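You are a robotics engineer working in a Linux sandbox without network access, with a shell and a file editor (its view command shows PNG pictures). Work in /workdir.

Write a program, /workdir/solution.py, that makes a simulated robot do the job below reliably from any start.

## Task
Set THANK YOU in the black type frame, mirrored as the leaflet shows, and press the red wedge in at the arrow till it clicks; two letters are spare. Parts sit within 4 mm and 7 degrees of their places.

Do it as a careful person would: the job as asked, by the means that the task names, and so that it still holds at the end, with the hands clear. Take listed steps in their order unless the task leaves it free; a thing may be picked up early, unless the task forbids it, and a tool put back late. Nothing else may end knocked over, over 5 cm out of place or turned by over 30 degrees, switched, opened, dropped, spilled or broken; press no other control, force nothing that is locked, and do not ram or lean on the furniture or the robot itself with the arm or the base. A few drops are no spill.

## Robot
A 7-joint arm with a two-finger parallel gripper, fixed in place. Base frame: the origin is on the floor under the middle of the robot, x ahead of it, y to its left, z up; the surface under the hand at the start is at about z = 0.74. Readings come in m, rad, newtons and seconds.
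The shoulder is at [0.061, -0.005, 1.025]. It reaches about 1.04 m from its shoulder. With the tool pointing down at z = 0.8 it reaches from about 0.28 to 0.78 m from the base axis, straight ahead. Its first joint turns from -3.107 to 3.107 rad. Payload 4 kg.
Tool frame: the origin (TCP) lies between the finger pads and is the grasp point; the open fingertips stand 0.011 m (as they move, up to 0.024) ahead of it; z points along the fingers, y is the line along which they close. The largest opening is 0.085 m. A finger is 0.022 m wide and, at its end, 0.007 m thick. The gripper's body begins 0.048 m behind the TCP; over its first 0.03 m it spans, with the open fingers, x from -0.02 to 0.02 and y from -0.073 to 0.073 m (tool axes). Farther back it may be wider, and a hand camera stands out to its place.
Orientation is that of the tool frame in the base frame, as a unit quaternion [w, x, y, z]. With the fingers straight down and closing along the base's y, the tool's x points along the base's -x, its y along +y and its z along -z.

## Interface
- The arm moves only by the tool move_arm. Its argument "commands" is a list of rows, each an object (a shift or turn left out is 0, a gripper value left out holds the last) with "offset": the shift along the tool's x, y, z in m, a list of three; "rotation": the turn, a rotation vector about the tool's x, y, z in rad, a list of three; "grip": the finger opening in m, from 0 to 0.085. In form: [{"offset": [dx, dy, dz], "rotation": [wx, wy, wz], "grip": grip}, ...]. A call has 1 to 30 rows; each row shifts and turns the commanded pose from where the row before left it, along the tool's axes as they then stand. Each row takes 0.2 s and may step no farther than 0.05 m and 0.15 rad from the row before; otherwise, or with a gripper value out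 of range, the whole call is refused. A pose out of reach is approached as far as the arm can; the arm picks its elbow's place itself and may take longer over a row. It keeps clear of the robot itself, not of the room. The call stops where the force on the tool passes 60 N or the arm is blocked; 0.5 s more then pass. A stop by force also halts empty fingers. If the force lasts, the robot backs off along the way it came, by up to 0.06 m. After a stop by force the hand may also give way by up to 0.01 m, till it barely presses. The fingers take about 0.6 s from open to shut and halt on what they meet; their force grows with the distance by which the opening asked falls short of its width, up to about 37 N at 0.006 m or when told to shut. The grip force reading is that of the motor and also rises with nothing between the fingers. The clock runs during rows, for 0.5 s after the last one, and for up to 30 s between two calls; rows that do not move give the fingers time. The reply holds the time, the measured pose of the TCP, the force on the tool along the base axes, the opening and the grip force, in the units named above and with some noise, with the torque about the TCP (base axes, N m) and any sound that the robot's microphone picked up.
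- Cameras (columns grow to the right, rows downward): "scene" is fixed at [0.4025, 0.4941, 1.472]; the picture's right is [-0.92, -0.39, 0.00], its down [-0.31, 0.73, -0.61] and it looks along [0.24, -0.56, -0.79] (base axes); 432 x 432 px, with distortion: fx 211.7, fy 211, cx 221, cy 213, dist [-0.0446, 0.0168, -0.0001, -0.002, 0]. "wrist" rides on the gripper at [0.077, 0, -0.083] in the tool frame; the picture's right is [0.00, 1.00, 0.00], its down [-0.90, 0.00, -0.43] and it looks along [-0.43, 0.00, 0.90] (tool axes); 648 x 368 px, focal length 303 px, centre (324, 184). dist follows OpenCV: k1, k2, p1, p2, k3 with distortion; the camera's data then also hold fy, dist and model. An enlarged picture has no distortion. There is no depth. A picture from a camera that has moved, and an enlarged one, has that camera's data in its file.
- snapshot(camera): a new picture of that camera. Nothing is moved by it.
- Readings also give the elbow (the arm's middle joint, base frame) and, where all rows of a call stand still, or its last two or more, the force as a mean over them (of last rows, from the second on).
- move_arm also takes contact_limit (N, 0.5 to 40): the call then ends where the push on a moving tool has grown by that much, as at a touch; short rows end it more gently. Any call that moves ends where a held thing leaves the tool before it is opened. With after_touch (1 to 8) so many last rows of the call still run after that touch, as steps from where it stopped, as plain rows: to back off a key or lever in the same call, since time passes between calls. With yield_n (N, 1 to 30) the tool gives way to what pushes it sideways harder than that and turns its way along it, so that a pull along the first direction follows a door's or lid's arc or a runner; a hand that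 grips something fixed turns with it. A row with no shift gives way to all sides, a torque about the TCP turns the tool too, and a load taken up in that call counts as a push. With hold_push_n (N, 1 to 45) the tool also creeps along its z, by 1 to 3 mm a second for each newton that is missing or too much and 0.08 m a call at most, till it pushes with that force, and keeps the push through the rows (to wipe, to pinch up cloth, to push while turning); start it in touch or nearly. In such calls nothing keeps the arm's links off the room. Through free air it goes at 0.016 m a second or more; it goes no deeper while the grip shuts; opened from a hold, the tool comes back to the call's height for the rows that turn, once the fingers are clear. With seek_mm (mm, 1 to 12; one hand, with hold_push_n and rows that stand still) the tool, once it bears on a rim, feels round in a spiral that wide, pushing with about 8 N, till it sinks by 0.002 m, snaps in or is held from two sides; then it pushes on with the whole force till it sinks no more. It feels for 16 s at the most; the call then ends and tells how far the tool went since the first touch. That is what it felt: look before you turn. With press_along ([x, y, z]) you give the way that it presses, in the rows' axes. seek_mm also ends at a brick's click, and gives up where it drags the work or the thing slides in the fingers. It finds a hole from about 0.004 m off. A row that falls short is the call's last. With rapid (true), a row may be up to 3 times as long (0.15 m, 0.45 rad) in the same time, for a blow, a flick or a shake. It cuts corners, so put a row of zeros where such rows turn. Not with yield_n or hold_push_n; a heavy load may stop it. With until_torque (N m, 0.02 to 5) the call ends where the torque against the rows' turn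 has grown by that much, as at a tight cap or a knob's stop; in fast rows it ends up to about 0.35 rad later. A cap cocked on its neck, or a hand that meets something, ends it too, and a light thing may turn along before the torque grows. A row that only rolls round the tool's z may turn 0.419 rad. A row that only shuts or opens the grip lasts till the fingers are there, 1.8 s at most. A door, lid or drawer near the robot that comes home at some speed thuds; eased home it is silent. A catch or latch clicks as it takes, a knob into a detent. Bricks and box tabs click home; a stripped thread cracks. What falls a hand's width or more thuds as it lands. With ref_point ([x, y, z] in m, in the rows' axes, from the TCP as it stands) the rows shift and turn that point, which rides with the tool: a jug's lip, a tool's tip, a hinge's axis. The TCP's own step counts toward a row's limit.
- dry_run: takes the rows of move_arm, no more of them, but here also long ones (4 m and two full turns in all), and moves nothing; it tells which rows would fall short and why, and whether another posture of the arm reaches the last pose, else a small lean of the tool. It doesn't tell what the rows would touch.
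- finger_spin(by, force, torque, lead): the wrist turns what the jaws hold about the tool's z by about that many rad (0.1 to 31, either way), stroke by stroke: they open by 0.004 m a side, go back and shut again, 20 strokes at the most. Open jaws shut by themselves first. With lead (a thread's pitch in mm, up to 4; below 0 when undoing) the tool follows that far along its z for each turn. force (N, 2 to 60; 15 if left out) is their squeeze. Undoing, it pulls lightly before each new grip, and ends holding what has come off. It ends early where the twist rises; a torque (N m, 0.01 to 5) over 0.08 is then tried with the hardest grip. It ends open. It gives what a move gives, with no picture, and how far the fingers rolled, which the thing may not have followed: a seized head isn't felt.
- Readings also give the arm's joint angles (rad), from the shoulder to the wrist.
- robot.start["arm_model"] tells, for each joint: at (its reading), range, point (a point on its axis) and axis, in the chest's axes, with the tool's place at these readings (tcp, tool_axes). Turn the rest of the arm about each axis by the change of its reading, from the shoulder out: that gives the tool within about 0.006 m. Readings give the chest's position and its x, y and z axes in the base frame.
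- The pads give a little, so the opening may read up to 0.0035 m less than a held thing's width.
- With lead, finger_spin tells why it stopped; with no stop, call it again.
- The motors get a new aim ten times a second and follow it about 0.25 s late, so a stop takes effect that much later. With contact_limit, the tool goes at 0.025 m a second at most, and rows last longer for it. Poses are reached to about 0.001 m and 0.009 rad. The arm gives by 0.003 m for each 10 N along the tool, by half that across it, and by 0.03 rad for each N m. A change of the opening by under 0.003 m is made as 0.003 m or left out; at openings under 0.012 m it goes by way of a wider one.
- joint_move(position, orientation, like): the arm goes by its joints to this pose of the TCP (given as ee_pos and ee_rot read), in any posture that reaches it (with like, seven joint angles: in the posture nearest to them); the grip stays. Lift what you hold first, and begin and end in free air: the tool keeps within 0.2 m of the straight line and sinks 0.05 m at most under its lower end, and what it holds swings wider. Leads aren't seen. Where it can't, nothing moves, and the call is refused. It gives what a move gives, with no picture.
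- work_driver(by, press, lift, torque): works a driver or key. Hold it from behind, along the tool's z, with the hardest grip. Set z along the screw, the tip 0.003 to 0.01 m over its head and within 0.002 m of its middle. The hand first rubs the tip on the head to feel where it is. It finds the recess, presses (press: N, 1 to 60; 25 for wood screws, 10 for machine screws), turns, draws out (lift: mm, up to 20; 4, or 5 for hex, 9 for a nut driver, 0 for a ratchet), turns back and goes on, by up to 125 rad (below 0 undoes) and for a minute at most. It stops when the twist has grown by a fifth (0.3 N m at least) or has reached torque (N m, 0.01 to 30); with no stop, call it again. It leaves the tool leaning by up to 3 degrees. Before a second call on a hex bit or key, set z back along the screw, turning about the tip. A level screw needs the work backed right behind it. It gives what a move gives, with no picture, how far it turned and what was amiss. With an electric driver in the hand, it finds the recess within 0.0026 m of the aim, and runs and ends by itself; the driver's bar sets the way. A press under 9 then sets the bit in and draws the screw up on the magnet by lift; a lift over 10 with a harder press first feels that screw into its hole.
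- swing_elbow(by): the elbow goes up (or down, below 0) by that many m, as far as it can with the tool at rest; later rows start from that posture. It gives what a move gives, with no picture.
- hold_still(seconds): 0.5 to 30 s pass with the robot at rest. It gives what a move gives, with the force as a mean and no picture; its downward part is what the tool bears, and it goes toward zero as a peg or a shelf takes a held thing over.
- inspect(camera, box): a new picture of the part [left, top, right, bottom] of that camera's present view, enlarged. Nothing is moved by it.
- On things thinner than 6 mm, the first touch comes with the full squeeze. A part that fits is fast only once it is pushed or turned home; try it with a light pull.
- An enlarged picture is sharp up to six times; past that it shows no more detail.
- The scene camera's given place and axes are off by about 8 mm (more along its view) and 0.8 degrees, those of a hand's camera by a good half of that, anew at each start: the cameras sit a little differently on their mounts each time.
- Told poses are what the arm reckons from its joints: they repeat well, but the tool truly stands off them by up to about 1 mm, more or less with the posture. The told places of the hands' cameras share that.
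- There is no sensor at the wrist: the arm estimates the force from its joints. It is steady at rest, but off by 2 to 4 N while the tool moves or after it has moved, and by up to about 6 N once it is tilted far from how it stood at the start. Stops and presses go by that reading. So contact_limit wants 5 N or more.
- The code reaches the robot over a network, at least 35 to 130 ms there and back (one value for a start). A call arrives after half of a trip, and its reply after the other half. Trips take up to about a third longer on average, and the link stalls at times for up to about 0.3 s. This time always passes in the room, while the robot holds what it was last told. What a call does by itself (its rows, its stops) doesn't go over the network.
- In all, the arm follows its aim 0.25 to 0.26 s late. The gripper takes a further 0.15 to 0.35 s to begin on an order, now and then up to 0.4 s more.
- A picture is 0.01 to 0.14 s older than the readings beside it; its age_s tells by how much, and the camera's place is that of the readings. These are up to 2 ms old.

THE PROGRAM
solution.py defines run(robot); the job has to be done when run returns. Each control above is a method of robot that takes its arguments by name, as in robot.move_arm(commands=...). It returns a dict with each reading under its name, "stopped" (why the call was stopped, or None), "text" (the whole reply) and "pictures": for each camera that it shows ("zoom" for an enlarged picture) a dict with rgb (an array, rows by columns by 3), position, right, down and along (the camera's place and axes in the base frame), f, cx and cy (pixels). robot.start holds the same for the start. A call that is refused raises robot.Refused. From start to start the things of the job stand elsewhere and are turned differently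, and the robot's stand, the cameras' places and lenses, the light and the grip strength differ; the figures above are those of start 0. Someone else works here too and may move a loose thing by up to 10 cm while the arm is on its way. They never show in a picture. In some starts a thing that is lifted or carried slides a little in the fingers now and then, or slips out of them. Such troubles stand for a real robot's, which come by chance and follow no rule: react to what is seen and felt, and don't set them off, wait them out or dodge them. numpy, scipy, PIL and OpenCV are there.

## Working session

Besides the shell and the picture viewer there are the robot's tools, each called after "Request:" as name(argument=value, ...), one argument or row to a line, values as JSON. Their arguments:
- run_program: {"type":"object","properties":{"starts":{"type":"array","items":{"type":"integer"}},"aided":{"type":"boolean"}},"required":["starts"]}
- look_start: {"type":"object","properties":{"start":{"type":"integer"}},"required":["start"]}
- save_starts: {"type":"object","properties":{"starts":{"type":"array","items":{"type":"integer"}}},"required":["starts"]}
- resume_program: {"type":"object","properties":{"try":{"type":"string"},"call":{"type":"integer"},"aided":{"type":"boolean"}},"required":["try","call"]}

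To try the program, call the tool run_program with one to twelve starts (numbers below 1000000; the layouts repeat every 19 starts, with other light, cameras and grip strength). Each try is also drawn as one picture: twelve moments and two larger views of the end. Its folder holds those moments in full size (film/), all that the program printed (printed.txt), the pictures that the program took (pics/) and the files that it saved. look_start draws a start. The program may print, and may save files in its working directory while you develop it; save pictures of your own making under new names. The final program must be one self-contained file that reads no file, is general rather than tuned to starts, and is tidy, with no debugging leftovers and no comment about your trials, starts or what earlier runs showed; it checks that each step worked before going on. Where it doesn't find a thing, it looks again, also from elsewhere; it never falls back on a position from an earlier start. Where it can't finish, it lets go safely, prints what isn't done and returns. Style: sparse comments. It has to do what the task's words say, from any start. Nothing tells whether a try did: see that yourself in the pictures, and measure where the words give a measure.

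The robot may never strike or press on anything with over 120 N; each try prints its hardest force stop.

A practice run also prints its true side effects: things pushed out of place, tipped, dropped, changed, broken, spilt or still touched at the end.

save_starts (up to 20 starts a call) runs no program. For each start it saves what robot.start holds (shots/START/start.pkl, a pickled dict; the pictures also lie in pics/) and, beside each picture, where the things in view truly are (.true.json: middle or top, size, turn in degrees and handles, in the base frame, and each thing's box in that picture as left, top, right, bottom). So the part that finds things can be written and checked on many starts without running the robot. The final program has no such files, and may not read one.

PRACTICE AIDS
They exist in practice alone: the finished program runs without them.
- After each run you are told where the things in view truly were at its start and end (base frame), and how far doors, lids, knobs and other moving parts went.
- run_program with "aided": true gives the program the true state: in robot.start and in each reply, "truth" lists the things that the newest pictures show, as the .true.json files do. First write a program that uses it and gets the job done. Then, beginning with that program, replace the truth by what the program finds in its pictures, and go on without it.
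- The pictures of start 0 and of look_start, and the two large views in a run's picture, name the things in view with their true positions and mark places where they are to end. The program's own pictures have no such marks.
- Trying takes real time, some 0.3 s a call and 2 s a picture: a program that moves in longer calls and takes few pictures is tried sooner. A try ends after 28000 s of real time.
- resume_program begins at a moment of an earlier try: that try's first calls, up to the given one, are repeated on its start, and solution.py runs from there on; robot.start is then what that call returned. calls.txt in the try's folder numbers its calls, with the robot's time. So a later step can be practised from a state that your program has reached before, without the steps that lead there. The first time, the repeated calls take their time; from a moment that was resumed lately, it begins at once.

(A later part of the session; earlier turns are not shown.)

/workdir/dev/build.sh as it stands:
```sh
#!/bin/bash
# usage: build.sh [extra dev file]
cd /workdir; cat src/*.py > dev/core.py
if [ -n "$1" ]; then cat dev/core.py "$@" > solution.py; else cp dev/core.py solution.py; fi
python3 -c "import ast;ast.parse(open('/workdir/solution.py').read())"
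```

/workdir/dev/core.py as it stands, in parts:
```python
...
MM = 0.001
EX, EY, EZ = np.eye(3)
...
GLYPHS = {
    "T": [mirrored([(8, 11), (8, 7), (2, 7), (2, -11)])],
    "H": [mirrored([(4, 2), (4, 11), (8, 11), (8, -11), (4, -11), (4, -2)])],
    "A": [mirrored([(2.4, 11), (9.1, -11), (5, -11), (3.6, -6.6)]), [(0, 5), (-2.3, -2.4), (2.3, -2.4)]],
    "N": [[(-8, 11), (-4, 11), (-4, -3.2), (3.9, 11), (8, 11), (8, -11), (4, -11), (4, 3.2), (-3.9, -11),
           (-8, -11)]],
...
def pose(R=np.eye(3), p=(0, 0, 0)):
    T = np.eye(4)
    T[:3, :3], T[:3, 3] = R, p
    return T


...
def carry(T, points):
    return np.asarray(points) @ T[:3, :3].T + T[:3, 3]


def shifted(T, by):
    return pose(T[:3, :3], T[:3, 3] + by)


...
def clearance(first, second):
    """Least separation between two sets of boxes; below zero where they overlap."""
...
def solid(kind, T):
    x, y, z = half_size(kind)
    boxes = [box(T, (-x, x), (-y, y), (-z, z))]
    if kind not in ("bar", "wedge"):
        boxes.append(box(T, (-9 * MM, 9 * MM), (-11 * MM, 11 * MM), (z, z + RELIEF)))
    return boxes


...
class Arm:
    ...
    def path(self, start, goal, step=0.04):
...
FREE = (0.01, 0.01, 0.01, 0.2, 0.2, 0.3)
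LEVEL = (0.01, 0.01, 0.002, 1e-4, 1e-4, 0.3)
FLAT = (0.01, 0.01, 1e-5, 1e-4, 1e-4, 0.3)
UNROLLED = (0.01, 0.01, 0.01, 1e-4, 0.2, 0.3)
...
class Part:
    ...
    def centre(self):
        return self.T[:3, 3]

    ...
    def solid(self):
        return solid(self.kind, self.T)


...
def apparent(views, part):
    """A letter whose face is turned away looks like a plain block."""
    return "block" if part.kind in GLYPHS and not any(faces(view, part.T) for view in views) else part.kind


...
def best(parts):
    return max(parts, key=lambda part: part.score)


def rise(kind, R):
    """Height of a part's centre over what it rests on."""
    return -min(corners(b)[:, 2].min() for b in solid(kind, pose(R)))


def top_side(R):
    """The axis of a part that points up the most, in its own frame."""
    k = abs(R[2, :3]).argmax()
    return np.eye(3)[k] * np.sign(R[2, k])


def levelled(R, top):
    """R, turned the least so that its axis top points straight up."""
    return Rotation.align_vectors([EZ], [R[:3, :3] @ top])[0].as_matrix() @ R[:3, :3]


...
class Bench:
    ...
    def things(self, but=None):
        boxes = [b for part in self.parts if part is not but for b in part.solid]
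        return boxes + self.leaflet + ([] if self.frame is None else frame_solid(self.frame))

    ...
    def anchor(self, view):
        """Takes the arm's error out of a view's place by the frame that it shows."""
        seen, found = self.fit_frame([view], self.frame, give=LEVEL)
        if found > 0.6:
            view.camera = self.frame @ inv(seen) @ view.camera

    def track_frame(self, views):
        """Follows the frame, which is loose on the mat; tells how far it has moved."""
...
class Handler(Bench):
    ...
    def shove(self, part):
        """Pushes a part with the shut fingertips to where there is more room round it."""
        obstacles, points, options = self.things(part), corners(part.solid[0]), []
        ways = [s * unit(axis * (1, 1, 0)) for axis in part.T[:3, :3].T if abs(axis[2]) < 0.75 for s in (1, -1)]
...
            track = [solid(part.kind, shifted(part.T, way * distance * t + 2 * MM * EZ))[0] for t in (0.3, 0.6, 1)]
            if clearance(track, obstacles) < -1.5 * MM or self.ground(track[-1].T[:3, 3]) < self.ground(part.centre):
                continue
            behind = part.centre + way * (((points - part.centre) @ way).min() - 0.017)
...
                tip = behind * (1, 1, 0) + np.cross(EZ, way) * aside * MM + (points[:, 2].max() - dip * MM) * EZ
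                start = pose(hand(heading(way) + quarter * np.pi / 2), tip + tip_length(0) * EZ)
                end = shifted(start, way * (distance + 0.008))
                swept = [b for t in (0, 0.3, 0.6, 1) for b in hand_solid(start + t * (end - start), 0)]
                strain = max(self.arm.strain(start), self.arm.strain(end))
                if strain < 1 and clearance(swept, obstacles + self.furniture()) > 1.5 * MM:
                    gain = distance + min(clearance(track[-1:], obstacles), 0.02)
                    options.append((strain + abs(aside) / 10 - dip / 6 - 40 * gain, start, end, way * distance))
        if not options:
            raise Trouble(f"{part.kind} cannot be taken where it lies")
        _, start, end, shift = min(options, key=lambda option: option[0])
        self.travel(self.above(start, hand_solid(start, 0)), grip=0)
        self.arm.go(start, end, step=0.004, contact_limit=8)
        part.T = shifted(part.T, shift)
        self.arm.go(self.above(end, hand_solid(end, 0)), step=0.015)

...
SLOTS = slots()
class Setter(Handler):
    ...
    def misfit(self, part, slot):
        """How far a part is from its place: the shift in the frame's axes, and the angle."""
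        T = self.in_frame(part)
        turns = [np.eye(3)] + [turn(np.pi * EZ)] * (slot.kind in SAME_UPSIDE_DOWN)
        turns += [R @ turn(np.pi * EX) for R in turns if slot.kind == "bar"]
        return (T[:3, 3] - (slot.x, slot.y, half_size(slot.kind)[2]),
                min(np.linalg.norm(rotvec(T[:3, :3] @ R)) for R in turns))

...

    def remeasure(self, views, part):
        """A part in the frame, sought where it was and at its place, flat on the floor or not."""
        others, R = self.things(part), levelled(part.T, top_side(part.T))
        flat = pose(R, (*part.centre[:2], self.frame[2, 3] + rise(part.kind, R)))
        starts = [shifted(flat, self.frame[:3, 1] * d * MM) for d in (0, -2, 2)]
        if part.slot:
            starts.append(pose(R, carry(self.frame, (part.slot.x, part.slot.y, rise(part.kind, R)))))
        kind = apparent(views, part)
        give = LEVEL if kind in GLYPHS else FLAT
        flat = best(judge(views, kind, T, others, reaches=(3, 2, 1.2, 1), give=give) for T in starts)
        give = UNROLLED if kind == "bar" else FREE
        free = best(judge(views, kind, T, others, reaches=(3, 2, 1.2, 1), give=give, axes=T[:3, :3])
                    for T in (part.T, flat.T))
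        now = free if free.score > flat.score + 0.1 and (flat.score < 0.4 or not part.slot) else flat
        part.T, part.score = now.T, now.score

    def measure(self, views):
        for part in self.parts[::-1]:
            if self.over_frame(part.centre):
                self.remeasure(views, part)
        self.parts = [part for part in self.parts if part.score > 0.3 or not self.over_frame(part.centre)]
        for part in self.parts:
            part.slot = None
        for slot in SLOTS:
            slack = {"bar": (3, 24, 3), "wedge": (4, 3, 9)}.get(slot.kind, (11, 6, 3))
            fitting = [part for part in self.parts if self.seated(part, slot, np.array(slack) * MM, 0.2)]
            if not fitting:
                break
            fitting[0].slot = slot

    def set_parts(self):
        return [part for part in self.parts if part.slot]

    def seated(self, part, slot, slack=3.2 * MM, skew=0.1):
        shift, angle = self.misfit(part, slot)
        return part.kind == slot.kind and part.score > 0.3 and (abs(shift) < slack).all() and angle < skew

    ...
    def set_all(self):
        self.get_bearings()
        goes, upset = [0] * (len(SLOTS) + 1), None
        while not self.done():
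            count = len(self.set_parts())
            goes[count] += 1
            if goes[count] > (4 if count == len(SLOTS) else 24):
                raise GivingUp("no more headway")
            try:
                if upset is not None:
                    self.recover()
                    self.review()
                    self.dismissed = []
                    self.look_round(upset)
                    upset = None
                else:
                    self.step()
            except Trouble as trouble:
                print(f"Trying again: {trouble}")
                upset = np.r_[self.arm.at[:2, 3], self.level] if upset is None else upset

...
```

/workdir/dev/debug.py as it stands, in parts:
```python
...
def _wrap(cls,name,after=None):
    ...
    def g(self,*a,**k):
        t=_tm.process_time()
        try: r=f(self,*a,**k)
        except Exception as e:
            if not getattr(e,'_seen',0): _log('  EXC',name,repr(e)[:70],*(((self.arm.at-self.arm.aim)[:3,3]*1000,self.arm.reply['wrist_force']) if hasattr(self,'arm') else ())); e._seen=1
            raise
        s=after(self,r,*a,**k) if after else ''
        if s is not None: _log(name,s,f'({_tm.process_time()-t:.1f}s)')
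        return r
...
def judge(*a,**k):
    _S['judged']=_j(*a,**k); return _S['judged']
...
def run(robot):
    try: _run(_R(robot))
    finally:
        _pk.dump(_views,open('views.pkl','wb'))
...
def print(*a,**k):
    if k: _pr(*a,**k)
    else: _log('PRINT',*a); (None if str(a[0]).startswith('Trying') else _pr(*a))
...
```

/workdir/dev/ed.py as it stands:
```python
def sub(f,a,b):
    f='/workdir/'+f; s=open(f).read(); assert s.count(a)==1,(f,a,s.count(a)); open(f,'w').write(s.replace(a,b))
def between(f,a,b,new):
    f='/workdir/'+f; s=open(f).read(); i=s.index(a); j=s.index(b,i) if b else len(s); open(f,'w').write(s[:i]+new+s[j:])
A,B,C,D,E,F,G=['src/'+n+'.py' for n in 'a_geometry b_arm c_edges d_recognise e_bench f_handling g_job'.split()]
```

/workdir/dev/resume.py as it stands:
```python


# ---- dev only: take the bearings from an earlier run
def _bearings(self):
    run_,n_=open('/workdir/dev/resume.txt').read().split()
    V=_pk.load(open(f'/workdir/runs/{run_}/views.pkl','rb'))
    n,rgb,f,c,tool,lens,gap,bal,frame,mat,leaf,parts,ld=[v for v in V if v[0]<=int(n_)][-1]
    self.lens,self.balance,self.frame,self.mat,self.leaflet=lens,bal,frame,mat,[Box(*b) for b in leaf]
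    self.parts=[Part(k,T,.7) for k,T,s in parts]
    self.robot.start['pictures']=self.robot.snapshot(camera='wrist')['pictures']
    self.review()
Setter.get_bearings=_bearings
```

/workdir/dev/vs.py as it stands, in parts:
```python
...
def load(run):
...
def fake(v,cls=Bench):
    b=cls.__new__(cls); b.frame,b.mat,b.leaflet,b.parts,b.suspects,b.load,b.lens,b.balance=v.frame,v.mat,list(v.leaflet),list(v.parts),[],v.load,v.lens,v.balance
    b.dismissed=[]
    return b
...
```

View /workdir/v/t.png

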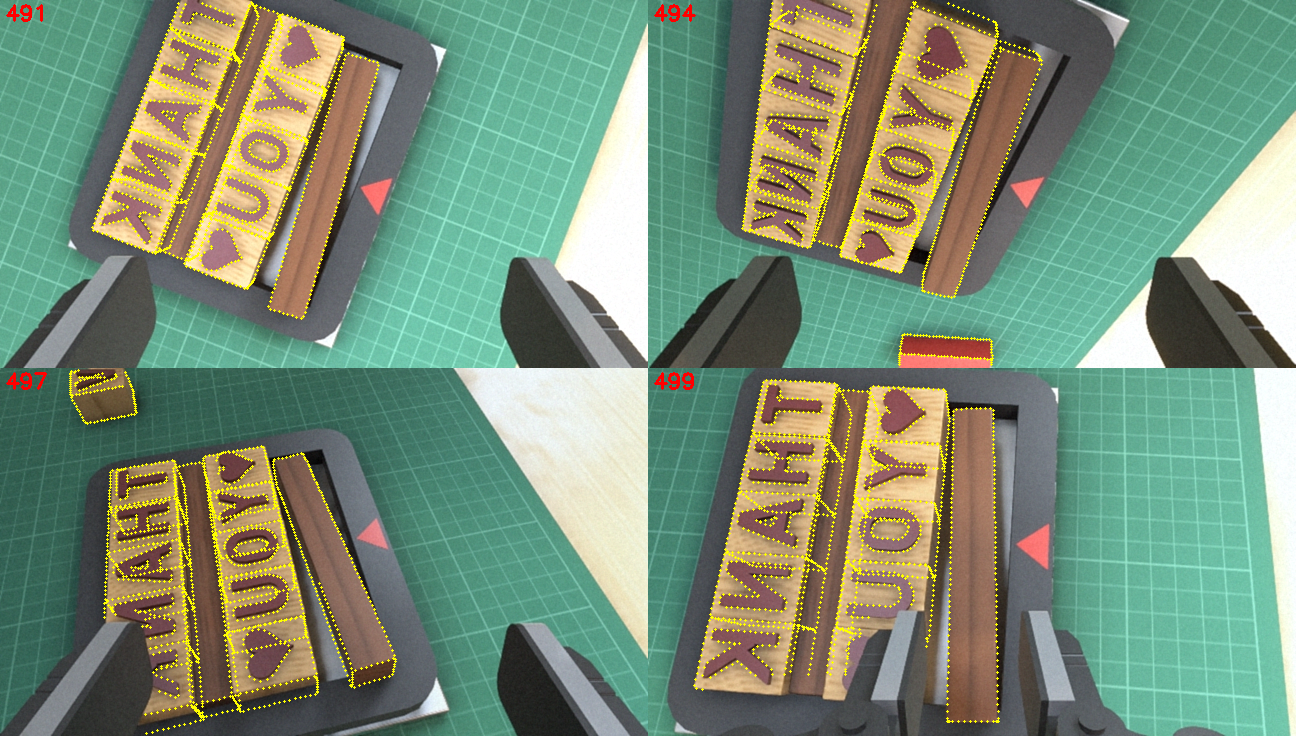

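```bash
cd /workdir; cat > /tmp/e5.py <<'EOF'
import sys; sys.path.insert(0,'/workdir/dev')
from ed import *
sub(F,'''            behind = part.centre + way * (((points - part.centre) @ way).min() - 0.017)
''','''            ahead = (points - part.centre) @ way
            behind, top = part.centre + way * (ahead.min() - 0.017), points[ahead < 0, 2].max()
''')
sub(F,'''(points[:, 2].max() - dip * MM) * EZ''','''(top - dip * MM) * EZ''')
between(G,'''    def remeasure(''','''    def measure(''','''    def remeasure(self, views, part):
        """A part in the frame, sought where it was and at its place, flat on the floor or not."""
        others, R = self.things(part), levelled(part.T, top_side(part.T))
        kind, reaches = apparent(views, part), (3, 2, 1.2, 1)

        def merit(fitted):
            return fitted.score + min(0, clearance(fitted.solid[:1], others) + 1.5 * MM) / 0.015

        flat = pose(R, (*part.centre[:2], self.frame[2, 3] + rise(kind, R)))
        starts = [(shifted(flat, self.frame[:3, 1] * d * MM), reaches) for d in (0, -2, 2)]
        if part.slot:
            home = pose(R, carry(self.frame, (part.slot.x, part.slot.y, rise(kind, R))))
            starts += [(home, reaches), (home, (1, 1))]
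        give = LEVEL if kind in GLYPHS else FLAT
        flat = max((judge(views, kind, T, others, reaches=r, give=give) for T, r in starts), key=merit)
        give = UNROLLED if kind == "bar" else FREE
        free = best(judge(views, kind, T, others, reaches=reaches, give=give, axes=T[:3, :3]) for T in (part.T, flat.T))
        now = free if free.score > flat.score + 0.1 and (flat.score < 0.4 or not part.slot) else flat
        part.T, part.score = now.T, now.score

''')
sub(G,'else 24)','else 36)')
sub('dev/debug.py',"self.arm.reply['wrist_force']) if hasattr","self.arm.reply['wrist_force'],round(self.arm.gap*1000,1),self.arm.reply['grasp_force']) if hasattr")
sub('dev/debug.py',"repr(e)[:70]","repr(e)[8:60]")
EOF
python3 /tmp/e5.py; dev/build.sh dev/debug.py dev/resume.py; cat > dev/t_rev.py <<'EOF'
import sys,os; sys.path.insert(0,'/workdir/dev')
from vs import *
from multiprocessing import Pool
def job(run):
    raw=pickle.load(open(f'/workdir/runs/{run}/views.pkl','rb')); V=load(run); f0=raw[0][2]
    idx=[i for i in range(len(raw)-1) if abs(raw[i][2]/f0-1.2)<.03 and abs(raw[i+1][2]/f0-1.2)<.03 and (i+2>=len(raw) or abs(raw[i+2][2]/f0-1.2)>.03 or run.endswith('106'))]
    out=[]
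    for i in idx[-4:]:
        views=[V[raw[i][0]],V[raw[i+1][0]]]; b=fake(views[0],Setter); b.parts=[Part(k,T,.7) for k,T,s in raw[i][11]]
        for slot in SLOTS:
            c=[p for p in b.parts if not p.slot and b.seated(p,slot,np.array({"bar": (3, 24, 3), "wedge": (4, 3, 9)}.get(slot.kind, (11, 6, 3)))*MM,.2)]
            if c: c[0].slot=slot
        b.track_frame(views)
        for v in views: b.anchor(v)
        b.measure(views)
        p=[p for p in b.parts if p.slot==SLOTS[5]]
        out.append(f"{len(b.set_parts())}:"+(f"{b.misfit(p[0],p[0].slot)[0][1]*1000:.1f}/{p[0].score:.2f}" if p else '-'))
    return run,out
if __name__=='__main__':
    with Pool(2) as P:
        for r in P.imap(job,[d for d in sorted(os.listdir('runs')) if d[:3] in sys.argv[1:]]): print(*r)
EOF
OMP_NUM_THREADS=1 python3 dev/t_rev.py 030; awk -F'[][]' '$2>=455 && $2<=492' runs/030_start110/log.txt | cut -c1-150;  awk -F'[][]' '$2>=108 && $2<=150' runs/030_start103/log.txt | cut -c1-150; grep wedge runs/030_start103/log.txt | tail -n +3 | cut -c1-130; echo "030_start100 481" > dev/resume.txt
```

```text
030_start100 ['11:1.3/0.75', '11:1.2/0.70', '11:1.1/0.72', '11:1.6/0.72']
030_start101 ['11:1.0/0.91', '12:1.4/0.89', '12:1.4/0.86', '13:1.4/0.87']
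030_start102 ['11:1.0/0.77', '12:-0.4/0.89', '12:-0.4/0.90', '13:1.0/0.77']
030_start103 ['12:1.3/0.90', '12:1.0/0.87', '12:1.3/0.88', '13:-0.4/0.86']
030_start104 ['11:-0.3/0.85', '12:-0.3/0.87', '12:-0.3/0.83', '13:1.3/0.87']
030_start105 ['12:1.1/0.81', '12:1.3/0.90', '12:1.1/0.80', '13:1.0/0.78']
030_start106 ['13:-0.6/0.66', '13:-0.6/0.66', '13:-0.6/0.67', '13:-0.5/0.66']
030_start107 ['11:-0.3/0.84', '12:1.1/0.89', '12:1.2/0.85', '13:-0.4/0.86']
030_start108 ['11:0.8/0.87', '12:1.1/0.80', '12:1.1/0.93', '13:1.3/0.89']
030_start109 ['11:0.5/0.83', '12:1.3/0.88', '12:1.3/0.89', '13:1.2/0.88']
030_start110 ['11:-0.4/0.88', '12:-0.3/0.83', '12:-0.3/0.86', '13:-0.4/0.88']
030_start111 ['11:-0.4/0.82', '12:-0.2/0.86', '12:-0.3/0.88', '13:-0.3/0.89']
[456] review N | A | H | T | ba | he | U | O | Y | STRAY bar@[ 573.32 -134.41  763.19] top[0 0 1] yaw-90 tilt0 s0.86 | K (7.6s)
[462] examine bar [ 0.57 -0.13  0.76] -> bar@[ 572.37 -133.96  766.  ] top[0 1 0] yaw-90 tilt4 s0.83 nv3 (3.7s)
[471]   EXC take Trouble('the fingers missed bar') [ 0.61 -0.41  1.12] [-1.4, 0.2, 2.3]
[471] PRINT Trying again: the fingers missed bar
[473] recover  (0.0s)
[479] review N | A | H | T | ba | he | U | O | Y | K | STRAY bar@[ 573.01 -134.39  769.22] top[0 1 0] yaw-90 tilt6 s0.58 (4.7s)
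[488] examine bar [ 0.57 -0.13  0.77] -> bar@[ 574.86 -134.13  762.96] top[0 0 1] yaw-90 tilt2 s0.81 nv3 (5.5s)
[115] examine None [ 0.49 -0.1   0.76] -> bar@[ 488.57 -107.71  758.02] top[0 0 1] yaw-90 tilt0 s0.45 nv3 (5.9s)
[122] examine None [ 0.42 -0.31  0.75] -> None nv3 (21.5s)
[129] examine None [ 0.43 -0.31  0.75] -> None nv3 (21.6s)
[146] survey U0.83 Y0.81 wedge0.95 V0.81 heart0.82 heart0.83 T0.83 O0.84 E0.83 bar0.93 wedge0.97 K0.65 N0.59 A0.69 bar0.45 H0.70 suspects [(0.24, [0.4
[148] examine H [0.75 0.1  0.76] -> H@[747.66 106.12 760.02] top[0 0 1] yaw90 tilt0 s0.86 nv1 (0.8s)
[467] examine wedge [ 0.43 -0.04  0.75] -> wedge@[432.93 -33.78 751.31] top[ 0 -1  0] yaw-164 tilt12 s0.65 nv3 (7.5s)
[474] take wedge@[432.29 -33.35 753.15] top[ 0 -1  0] yaw-164 tilt12 s0.65 ang [-67. -33.  14.] w56 o67 gap56.0 strain0.00 (0.2s)
[482] put_down wedge@[ 540.92 -155.08  760.88] top[0 0 1] yaw-0 tilt1 s0.00 (0.5s)
[496] examine wedge [ 0.54 -0.15  0.76] -> wedge@[ 541.1  -152.53  761.01] top[0 0 1] yaw-0 tilt1 s0.37 nv3 (8.1s)
[502] take wedge@[ 541.11 -153.2   761.01] top[0 0 1] yaw1 tilt1 s0.37 ang [-0.  0.  0.] w14 o25 gap12.2 strain0.00 (0.2s)
[505]   EXC fill Trouble('wedge has slid too far in the fingers') [-0.77  0.26 -0.42] [-0.9, 1.9, -2.0]
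[505] PRINT Trying again: wedge has slid too far in the fingers
[527] examine wedge [0.54 0.12 0.77] -> wedge@[540.54 113.42 761.02] top[ 0  0 -1] yaw-89 tilt0 s0.56 nv3 (7.1s)
[534] take wedge@[540.56 113.33 761.02] top[ 0  0 -1] yaw-90 tilt0 s0.56 ang [-89. -37.  -0.] w14 o25 gap14.1 strain0.00 (0.2s)
[543] put_down wedge@[541.37 115.4  777.29] top[1 0 0] yaw158 tilt0 s0.00 (0.1s)
[555] examine wedge [0.54 0.12 0.78] -> wedge@[541.54 115.61 778.02] top[1 0 0] yaw-159 tilt0 s0.66 nv3 (6.3s)
[562] take wedge@[541.52 115.55 778.01] top[1 0 0] yaw-176 tilt0 s0.66 ang [-91. -37.   0.] w14 o25 gap14.1 strain0.00 (0.2s)
[570] put_down wedge@[540.88 114.79 762.06] top[0 0 1] yaw90 tilt0 s0.00 (0.1s)
[581] examine wedge [0.54 0.12 0.76] -> wedge@[541.08 115.09 761.02] top[0 0 1] yaw-90 tilt0 s0.76 nv3 (1.7s)
[589] take wedge@[541.11 115.1  761.02] top[0 0 1] yaw-90 tilt0 s0.76 ang [-90.   0.   0.] w14 o25 gap14.1 strain0.00 (0.2s)
[607] press_wedge None (0.0s)
[611] PRINT THANK YOU is set and the wedge has clicked in.
```

Request:
resume_program(
  try="030_start100",
  call=481,
  aided=true,
)

```text
start 100: the program ran to its end; ended at 1584 s after 300 calls; force stops 0; side effects: none; picture: runs/031_start100/film.png
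truly, at the start (base frame, m): letter t type block middle [0.737, -0.368, 0.762], turned 177.0 degrees; letter h type block middle [0.758, -0.107, 0.762], turned 159.0 degrees; letter a type block middle [0.613, -0.541, 0.762], turned -40.0 degrees; letter n type block middle [0.617, 0.127, 0.762], turned 136.0 degrees; letter k type block middle [0.738, 0.024, 0.762], turned 52.0 degrees; heart type block middle [0.694, -0.071, 0.762], turned -11.0 degrees; letter y type block middle [0.585, 0.017, 0.762], turned 54.0 degrees; letter o type block middle [0.708, -0.513, 0.762], turned 60.0 degrees; letter u type block middle [0.73, 0.078, 0.762], turned 131.0 degrees; heart type block middle [0.741, -0.033, 0.762], turned 58.0 degrees; spacing bar middle [0.436, -0.075, 0.755], turned -127.0 degrees; spacing bar middle [0.434, -0.295, 0.754], turned 60.0 degrees; red locking wedge middle [0.543, -0.043, 0.757], turned 16.0 degrees; black type frame middle [0.615, -0.185, 0.758], turned -90.0 degrees; green project board middle [0.615, -0.185, 0.745], turned -90.0 degrees
truly, at the end (base frame, m): letter t type block middle [0.652, -0.232, 0.767], turned -90.0 degrees; letter h type block middle [0.652, -0.208, 0.767], turned -90.0 degrees; letter a type block middle [0.652, -0.184, 0.767], turned -90.0 degrees; letter n type block middle [0.652, -0.16, 0.767], turned 90.0 degrees; letter k type block middle [0.652, -0.136, 0.767], turned -90.0 degrees; heart type block middle [0.608, -0.136, 0.767], turned -90.0 degrees; letter y type block middle [0.608, -0.208, 0.767], turned -90.0 degrees; letter o type block middle [0.608, -0.184, 0.767], turned -90.0 degrees; letter u type block middle [0.607, -0.16, 0.767], turned -90.0 degrees; heart type block middle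 [0.608, -0.232, 0.767], turned -90.0 degrees; spacing bar middle [0.582, -0.185, 0.762], turned 90.0 degrees; spacing bar middle [0.63, -0.185, 0.763], turned 90.0 degrees; red locking wedge middle [0.543, -0.043, 0.757], turned 16.0 degrees; black type frame middle [0.615, -0.185, 0.758], turned -90.0 degrees; green project board middle [0.615, -0.185, 0.745], turned -90.0 degrees; letter v type block middle [0.68, -0.33, 0.762], turned -85.0 degrees
Stopping: no more headway
Not set: bar, wedge
The wedge has not clicked in.
```

```bash
cd /workdir; grep -v "tip \[\|recover\|PRINT Try" runs/031_start100/log.txt | sed 's/review K | N | A | H | T | ba.* | he | U | O | Y | he/rv/' | cut -c1-150 | head -30
```

```text
[7] review K | N | A | H | T | ba | he d(-1.2 -0.1 0.1) a0 s0.70 | U | O | Y | he | STRAY bar@[ 577.23 -180.27  767.54] top[0 1 0] yaw94 tilt5 s0.83 (
[15] examine bar [ 0.58 -0.18  0.77] -> bar@[ 577.4  -180.22  767.64] top[0 1 0] yaw94 tilt5 s0.86 nv3 (1.9s)
[20]   EXC take 'the fingers missed bar') [ 0.69 -0.73  2.22] [0.6, -0.4, 3.8] 6.5 0.6
[26] review K | N | A | H | T | ba | he d(-1.3 0.0 0.1) a0 s0.65 | U | O | Y | he | STRAY bar@[ 581.43 -180.44  767.67] top[0 1 0] yaw-89 tilt5 s0.84 
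[35] examine bar [ 0.58 -0.18  0.77] -> bar@[ 581.53 -180.67  767.62] top[0 1 0] yaw-89 tilt6 s0.85 nv3 (5.9s)
[38] shove bar@[ 581.6  -186.66  767.62] top[0 1 0] yaw-89 tilt6 s0.85 (0.9s)
[43] review K | N | A | H | T | ba | he d(-1.2 -0.0 0.1) a0 s0.70 | U | O | Y | he | STRAY bar@[ 581.41 -185.76  762.03] top[0 1 0] yaw-89 tilt0 s0.76
[50] examine bar [ 0.58 -0.19  0.76] -> bar@[ 581.52 -185.04  762.03] top[0 1 0] yaw-90 tilt0 s0.79 nv3 (6.0s)
[50]   EXC shove 'bar cannot be taken where it lies') [ 0.01  0.07 -0.2 ] [-0.7, 3.0, -0.1] 85.2 0.1
[57] review K | N | A | H | T | ba | he d(-1.2 -0.1 0.1) a0 s0.70 | U | O | Y | he | STRAY bar@[ 581.57 -185.7   762.03] top[0 1 0] yaw-89 tilt0 s0.77
[66] examine bar [ 0.58 -0.19  0.76] -> bar@[ 581.75 -185.14  761.87] top[0 1 0] yaw-89 tilt3 s0.90 nv3 (5.6s)
[66]   EXC shove 'bar cannot be taken where it lies') [-0.36 -0.19 -0.1 ] [0.0, 3.8, -1.8] 85.2 0.1
[72] review K | N | A | H | T | ba | he d(-1.3 0.0 0.0) a0 s0.71 | U | O | Y | he | STRAY bar@[ 581.69 -185.91  762.03] top[0 1 0] yaw-89 tilt0 s0.76 
[81] examine bar [ 0.58 -0.19  0.76] -> bar@[ 581.6  -185.06  762.03] top[0 1 0] yaw-90 tilt0 s0.77 nv3 (3.5s)
[81]   EXC shove 'bar cannot be taken where it lies') [-0.57 -0.28 -0.3 ] [-1.0, 0.9, -1.2] 85.2 0.0
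[88] review K | N | A | H | T | ba | he d(-1.2 -0.0 0.1) a0 s0.71 | U | O | Y | he | STRAY bar@[ 581.54 -185.67  762.04] top[0 1 0] yaw-89 tilt0 s0.76
[97] examine bar [ 0.58 -0.19  0.76] -> bar@[ 581.47 -185.16  762.03] top[0 1 0] yaw-89 tilt0 s0.81 nv3 (2.5s)
[97]   EXC shove 'bar cannot be taken where it lies') [-0.73 -0.72 -0.3 ] [-0.2, 2.4, -1.0] 85.2 0.0
[104] rv | STRAY bar@[ 581.66 -185.69  762.03] top[0 1 0] yaw-89 tilt0 s0.76 (4.8s)
[113] examine bar [ 0.58 -0.19  0.76] -> bar@[ 581.5  -185.19  762.03] top[0 1 0] yaw-90 tilt0 s0.79 nv3 (5.5s)
[113]   EXC shove 'bar cannot be taken where it lies') [-0.75 -0.5  -0.39] [-0.7, 1.8, 0.3] 85.2 0.0
[119] review K | N | A | H | T | ba | he d(-1.2 0.0 0.1) a0 s0.69 | U | O | Y | he | STRAY bar@[ 581.53 -185.85  762.03] top[0 1 0] yaw-89 tilt0 s0.77
[128] examine bar [ 0.58 -0.19  0.76] -> bar@[ 581.91 -185.17  761.94] top[0 1 0] yaw-89 tilt3 s0.86 nv3 (5.1s)
[128]   EXC shove 'bar cannot be taken where it lies') [-1.02 -0.84 -0.3 ] [-1.8, 2.4, -1.2] 85.2 0.0
[134] review K | N | A | H | T | ba | he d(-1.3 -0.0 0.1) a0 s0.70 | U | O | Y | he | STRAY bar@[ 581.59 -185.71  762.03] top[0 1 0] yaw-89 tilt0 s0.7
[143] examine bar [ 0.58 -0.19  0.76] -> bar@[ 581.55 -185.03  762.03] top[0 1 0] yaw-90 tilt0 s0.80 nv3 (2.8s)
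[143]   EXC shove 'bar cannot be taken where it lies') [-0.78 -0.59  0.1 ] [-0.6, 2.0, -0.4] 85.2 0.0
[150] review K | N | A | H | T | ba | he d(-1.2 -0.1 0.1) a0 s0.69 | U | O | Y | he | STRAY bar@[ 581.55 -185.99  762.03] top[0 1 0] yaw-89 tilt0 s0.7
[159] examine bar [ 0.58 -0.19  0.76] -> bar@[ 581.53 -185.04  762.03] top[0 1 0] yaw-89 tilt0 s0.78 nv3 (5.5s)
[159]   EXC shove 'bar cannot be taken where it lies') [-0.83 -0.9   0.1 ] [-1.2, 1.5, -1.3] 85.2 0.1
```

```bash
cd /workdir; cat src/f_handling.py; cat dev/build.sh; ls runs | tail -20
```

```text
# ---------------------------------------------------------------- taking, turning over and putting down

PAD = 11 * MM       # half the width of a finger
DEPTH = {"bar": 6.5 * MM, "wedge": 8 * MM}
Grasp = namedtuple("Grasp", "cost T width opening up top")


def turns_needed(kind, top):
    """Quarter turns that a part with this side up still needs; a bar is too long to roll directly."""
    if kind == "bar":
        return int(abs(top) @ (1, 2, 0))
    return int(1 - top[2])


class Handler(Bench):
    def grasps(self, part, purpose, along=0.0):
        """Free and reachable grasps, the best first: to 'set' in the frame, 'turn' over or 'move'."""
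        R, half, found = part.T[:3, :3], half_size(part.kind), []
        obstacles = self.things(part) + self.furniture()
        tilts = {"set": [0], "turn": [-0.65, -0.785, 0.785, 0.92], "move": np.arange(-6, 7) * 0.15}[purpose]
        for axis, sign, tilt in itertools.product(range(3), (1, -1), tilts):
            if half[axis] > 0.035 or abs(R[2, axis]) > 0.72:
                continue
            top = top_side(R * (np.arange(3) != axis))
            y, up = sign * R[:, axis], R @ top
            x = np.cross(up, y)
            axes, height = np.c_[x, y, -up] @ turn(tilt * EY), half @ abs(top)
            tip, new_top = top * max(2.5 * MM + PAD * abs(np.sin(tilt)) - height, -3 * MM), top
            if purpose == "set":
                if axis != 1 or turns_needed(part.kind, top):
                    continue
                tip = top * (height - DEPTH.get(part.kind, 6.5 * MM))
            elif purpose == "turn":
                new_top = (-np.sign(tilt) * x @ R).round()
                if turns_needed(part.kind, new_top) >= turns_needed(part.kind, top):
                    continue
                tip = tip + new_top * max(2.5 * MM + PAD * np.cos(tilt) - half @ abs(new_top), -3 * MM)
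            width = 2 * half[axis]
            for raised, spare in itertools.product(np.arange(0, 16, 1.5) * MM, (11 * MM, 5 * MM)):
                T = pose(axes, carry(part.T, tip + along * EX) + raised * up - tip_length(width) * axes[:, 2])
                hover = self.above(T, hand_solid(T, width) + part.solid, up)
                strain = max(self.arm.strain(T), self.arm.strain(hover))
                if strain > 1 or tip @ top + raised - PAD * abs(np.sin(tilt)) > height - 2.4 * MM:
                    break
                swept = [b for t in (0, 0.25, 0.6, 1) for b in hand_solid(T + t * (hover - T), width + spare)]
                room = min(clearance(swept, obstacles), clearance(hand_solid(T, width)[:4], obstacles))
                if room > 1.2 * MM and clearance(swept, self.leaflet) > 5 * MM:
                    cost = (strain ** 2 + 0.5 * abs(tilt) * (purpose == "move") + raised / 0.01 + 0.3 * (spare < 0.01)
                            + 0.04 * abs(hand_angles(T) - hand_angles(self.arm.aim)).sum() - 60 * min(room, 0.005))
                    found.append(Grasp(cost, T, width, width + spare, up, new_top))
                    break
        return sorted(found, key=lambda grasp: grasp.cost)

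    def next_grasps(self, part):
        return self.grasps(part, "turn" if turns_needed(part.kind, top_side(part.T)) else "set")

    def free_place(self, kind, held, top, gap, near, but=None):
        """Where on the mat to put a held part down, with that side up and ready for its next step."""
        obstacles = self.things(but) + [Box(pose(p=s[1]), np.full(3, 0.02)) for s in self.suspects if s[0] == 1]
        base = levelled(np.eye(3), top) if top[2] > -1 else turn(np.pi * EX)
        options = []
        for x, y, yaw in itertools.product(np.arange(-11, 12) * 0.03, np.arange(-5, 4) * 0.025,
                                           np.arange(12) * np.pi / 6):
            T = self.mat @ pose(turn(yaw * EZ) @ base, (x, y, rise(kind, base)))
            reach, lean = abs(np.linalg.norm(T[:2, 3]) - 0.56), abs((T @ inv(held))[:2, 2] @ unit(T[:2, 3]))
            options.append((3 * reach + np.linalg.norm(T[:3, 3] - near) + 0.15 * lean, T))
        options.sort(key=lambda option: option[0])
        for room, ease in ((0.025, 0.5), (0.012, 0.9)):
            for _, T in options:
                boxes, tool = solid(kind, T), T @ inv(held)
                if ((abs(carry(inv(self.mat), corners(boxes[0]))[:, :2]) < MAT[:2] - 0.012).all()
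                        and self.arm.strain(tool) < ease and clearance(boxes, obstacles) > room
                        and clearance(hand_solid(tool, gap), obstacles) > room / 3
                        and clearance(hand_solid(tool, gap)[2:], self.furniture()) > 3 * MM):
                    after, kept = Part(kind, T), self.parts
                    self.parts = [part for part in kept if part is not but]
                    ready = any(self.arm.strain(g.T) < ease and g.opening - g.width > 0.01
                                for g in self.next_grasps(after))
                    self.parts = kept
                    if ready:
                        return T
        return None

    def holding(self, width):
        return abs(self.arm.gap - width) < 3.2 * MM and self.arm.reply["grasp_force"] > 6

    def take(self, part, views, grasp):
        arm = self.arm
        hover = self.above(grasp.T, hand_solid(grasp.T, grasp.width), grasp.up)
        self.travel(hover, grip=grasp.opening)
        view, blockers = self.view(part.centre, 1.4 if part.kind == "bar" else 2.5), self.things(part)
        both = views + [view]
        now = self.rested(both, judge(both, part.kind, part.T, blockers, reaches=(3, 2, 1.2, 1)), blockers)
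        if not still_there(view, now, blockers, reaches=(1,)) or apart(now.T, part.T)[0] > 0.006:
            raise Trouble(f"{part.kind} is no longer where it was")
        T = now.T @ inv(part.T) @ grasp.T
        part.T = now.T
        arm.settle(shifted(T, grasp.up * 0.016))
        arm.go(T, step=0.005, contact_limit=8)
        if apart(arm.at, T)[0] > 2 * MM:
            raise Trouble(f"the fingers do not get down round {part.kind}")
        arm.grip(max(0, grasp.width - 0.01))
        if not self.holding(grasp.width):
            raise Trouble(f"the fingers missed {part.kind}")
        held = inv(arm.at) @ part.T
        rolled = part.kind == "bar" and (arm.gap - BAR[1:].sum()) * (grasp.width - BAR[1:].sum()) < 0
        held = held @ pose(turn(rolled * np.pi / 2 * EX))
        k = abs(held[1, :3]).argmax()
        square = Rotation.align_vectors([EY * np.sign(held[1, k])], [held[:3, k]])[0].as_matrix()
        self.load = part.kind, pose(square @ held[:3, :3], held[:3, 3] * (1, 0, 1))
        self.parts.remove(part)
        arm.go(self.clear(arm.aim), step=0.015)
        if rolled:
            raise Trouble("the bar lay on another side than it seemed to")

    def check_load(self):
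        """Measures how the part sits in the fingers."""
        kind, held = self.load
        if not self.holding(2 * half_size(kind) @ abs(held[1, :3])):
            raise Trouble(f"{kind} has slipped out")
        view = self.view(carry(self.arm.at, held[:3, 3]), {"bar": 1, "wedge": 2}.get(kind, 3.2))
        options = dict(give=PINCHED, axes=view.tool[:3, :3])
        T, found = fit([view], kind, view.tool @ held, reaches=(2, 1.2, 1), **options)
        if found < 0.7:
            starts = [view.tool @ nudged(held, np.array([x * MM, 0, z * MM, 0, pitch, 0]))
                      for x, z, pitch in itertools.product((-4, 0, 4), (0, 4), (-0.3, 0, 0.3))]
            slid = max((fit([view], kind, start, **options) for start in starts), key=lambda f: f[1])
            if slid[1] > found + 0.08:
                T, found = slid
        if found < 0.35:
            raise Trouble(f"{kind} is not to be seen in the fingers")
        seen, sight = inv(view.tool) @ T, unit(held[:3, 3] - self.lens[:3, 3])
        off, angle = apart(seen, held)
        if np.linalg.norm(np.cross(sight, (seen - held)[:3, 3])) > 1.2 * MM or off > 3 * MM or angle > 0.035:
            self.load = kind, seen

    def let_go(self, spare):
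        """Opens, rises clear and gives the part, noted where it was left."""
        arm, (kind, held) = self.arm, self.load
        part = Part(kind, arm.at @ held)
        arm.grip(arm.gap + spare)
        self.load = None
        self.parts.append(part)
        extra = max(0, corners(part.solid[0])[:, 2].max() - self.level - 0.028)
        arm.go(shifted(self.clear(arm.aim), extra * EZ), step=0.015, pause=1)
        return part

    def put_down(self, place):
        arm = self.arm
        self.travel(self.clear(place @ inv(self.load[1])))
        self.check_load()
        T = place @ inv(self.load[1])
        arm.settle(shifted(T, 0.03 * EZ))
        arm.move(shifted(T, -0.3 * MM * EZ), step=0.005, contact_limit=7)
        if arm.at[2, 3] > T[2, 3] + 4 * MM or not self.holding(arm.gap):
            raise Trouble(f"{self.load[0]} does not get down to the mat")
        return self.let_go(0.01)

    def relocate(self, part, views):
        """One step towards a part that stands upright and in the open; tells whether there was a way."""
        spots = (0, 0.02, -0.02, 0.04, -0.04) if part.kind == "bar" else (0,)
        for along, purpose in itertools.product(spots, ("turn", "move")):
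            for grasp in self.grasps(part, purpose, along)[:4]:
                place = self.free_place(part.kind, inv(grasp.T) @ part.T, grasp.top, grasp.width + 0.01,
                                        part.centre, part)
                if place is not None:
                    self.take(part, views, grasp)
                    self.put_down(place)
                    return True
        return False

    def shove(self, part):
        """Pushes a part with the shut fingertips to where there is more room round it."""
        obstacles, points, options = self.things(part), corners(part.solid[0]), []
        ways = [s * unit(axis * (1, 1, 0)) for axis in part.T[:3, :3].T if abs(axis[2]) < 0.75 for s in (1, -1)]
        for way, distance in itertools.product(ways, (0.006, 0.012, 0.025, 0.05)):
            track = [solid(part.kind, shifted(part.T, way * distance * t + 2 * MM * EZ))[0] for t in (0.3, 0.6, 1)]
            if clearance(track, obstacles) < -1.5 * MM or self.ground(track[-1].T[:3, 3]) < self.ground(part.centre):
                continue
            ahead = (points - part.centre) @ way
            behind, top = part.centre + way * (ahead.min() - 0.017), points[ahead < 0, 2].max()
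            for aside, quarter, dip in itertools.product((0, 7, -7), range(4), (9, 6, 2.3)):
                tip = behind * (1, 1, 0) + np.cross(EZ, way) * aside * MM + (top - dip * MM) * EZ
                start = pose(hand(heading(way) + quarter * np.pi / 2), tip + tip_length(0) * EZ)
                end = shifted(start, way * (distance + 0.008))
                swept = [b for t in (0, 0.3, 0.6, 1) for b in hand_solid(start + t * (end - start), 0)]
                strain = max(self.arm.strain(start), self.arm.strain(end))
                if strain < 1 and clearance(swept, obstacles + self.furniture()) > 1.5 * MM:
                    gain = distance + min(clearance(track[-1:], obstacles), 0.02)
                    options.append((strain + abs(aside) / 10 - dip / 6 - 40 * gain, start, end, way * distance))
        if not options:
            raise Trouble(f"{part.kind} cannot be taken where it lies")
        _, start, end, shift = min(options, key=lambda option: option[0])
        self.travel(self.above(start, hand_solid(start, 0)), grip=0)
        self.arm.go(start, end, step=0.004, contact_limit=8)
        part.T = shifted(part.T, shift)
        self.arm.go(self.above(end, hand_solid(end, 0)), step=0.015)

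    def prepare(self, part, views):
        """Turns or moves a part that cannot be set as it lies; if it is hemmed in, makes room first."""
        if self.relocate(part, views):
            return
        gaps = {other: clearance(other.solid, part.solid) for other in self.parts
                if other is not part and other.slot is None and other.kind not in SPARE}
        for other in sorted(gaps, key=gaps.get):
            if gaps[other] < 0.02:
                other, views = self.examine(other.centre, other)
                if other is None or self.relocate(other, views):
                    return
        self.shove(part)

    def recover(self):
        """After a mishap: leaves the hand empty and clear of everything."""
        arm = self.arm
        arm.move(pause=2)
        squeezing = arm.reply["grasp_force"] > 6
        if self.load and squeezing and arm.gap > 0.008:
            kind, held = self.load
            with contextlib.suppress(Trouble):
                arm.go(self.clear(arm.aim), step=0.01)
                place = self.free_place(kind, held, top_side(arm.at @ held), arm.gap + 0.01, arm.at[:3, 3])
                if place is not None:
                    self.travel(self.clear(place @ inv(held)))
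            height = min(corners(b)[:, 2].min() for b in self.moving_solid(arm.aim)) - self.ground(arm.at[:3, 3])
            arm.move(shifted(arm.aim, -(height + 3 * MM) * EZ), step=0.005, contact_limit=7)
            self.let_go(0.01)
        elif squeezing and not self.load:
            arm.grip(arm.gap + 0.006)
        self.load = None
        arm.move(self.clear(arm.aim), step=0.01)


#!/bin/bash
# usage: build.sh [extra dev file]
cd /workdir; cat src/*.py > dev/core.py
if [ -n "$1" ]; then cat dev/core.py "$@" > solution.py; else cp dev/core.py solution.py; fi
python3 -c "import ast;ast.parse(open('/workdir/solution.py').read())"
027_start23
027_start25
027_start29
027_start30
027_start32
028_start30
029_start22
030_start100
030_start101
030_start102
030_start103
030_start104
030_start105
030_start106
030_start107
030_start108
030_start109
030_start110
030_start111
031_start100
```

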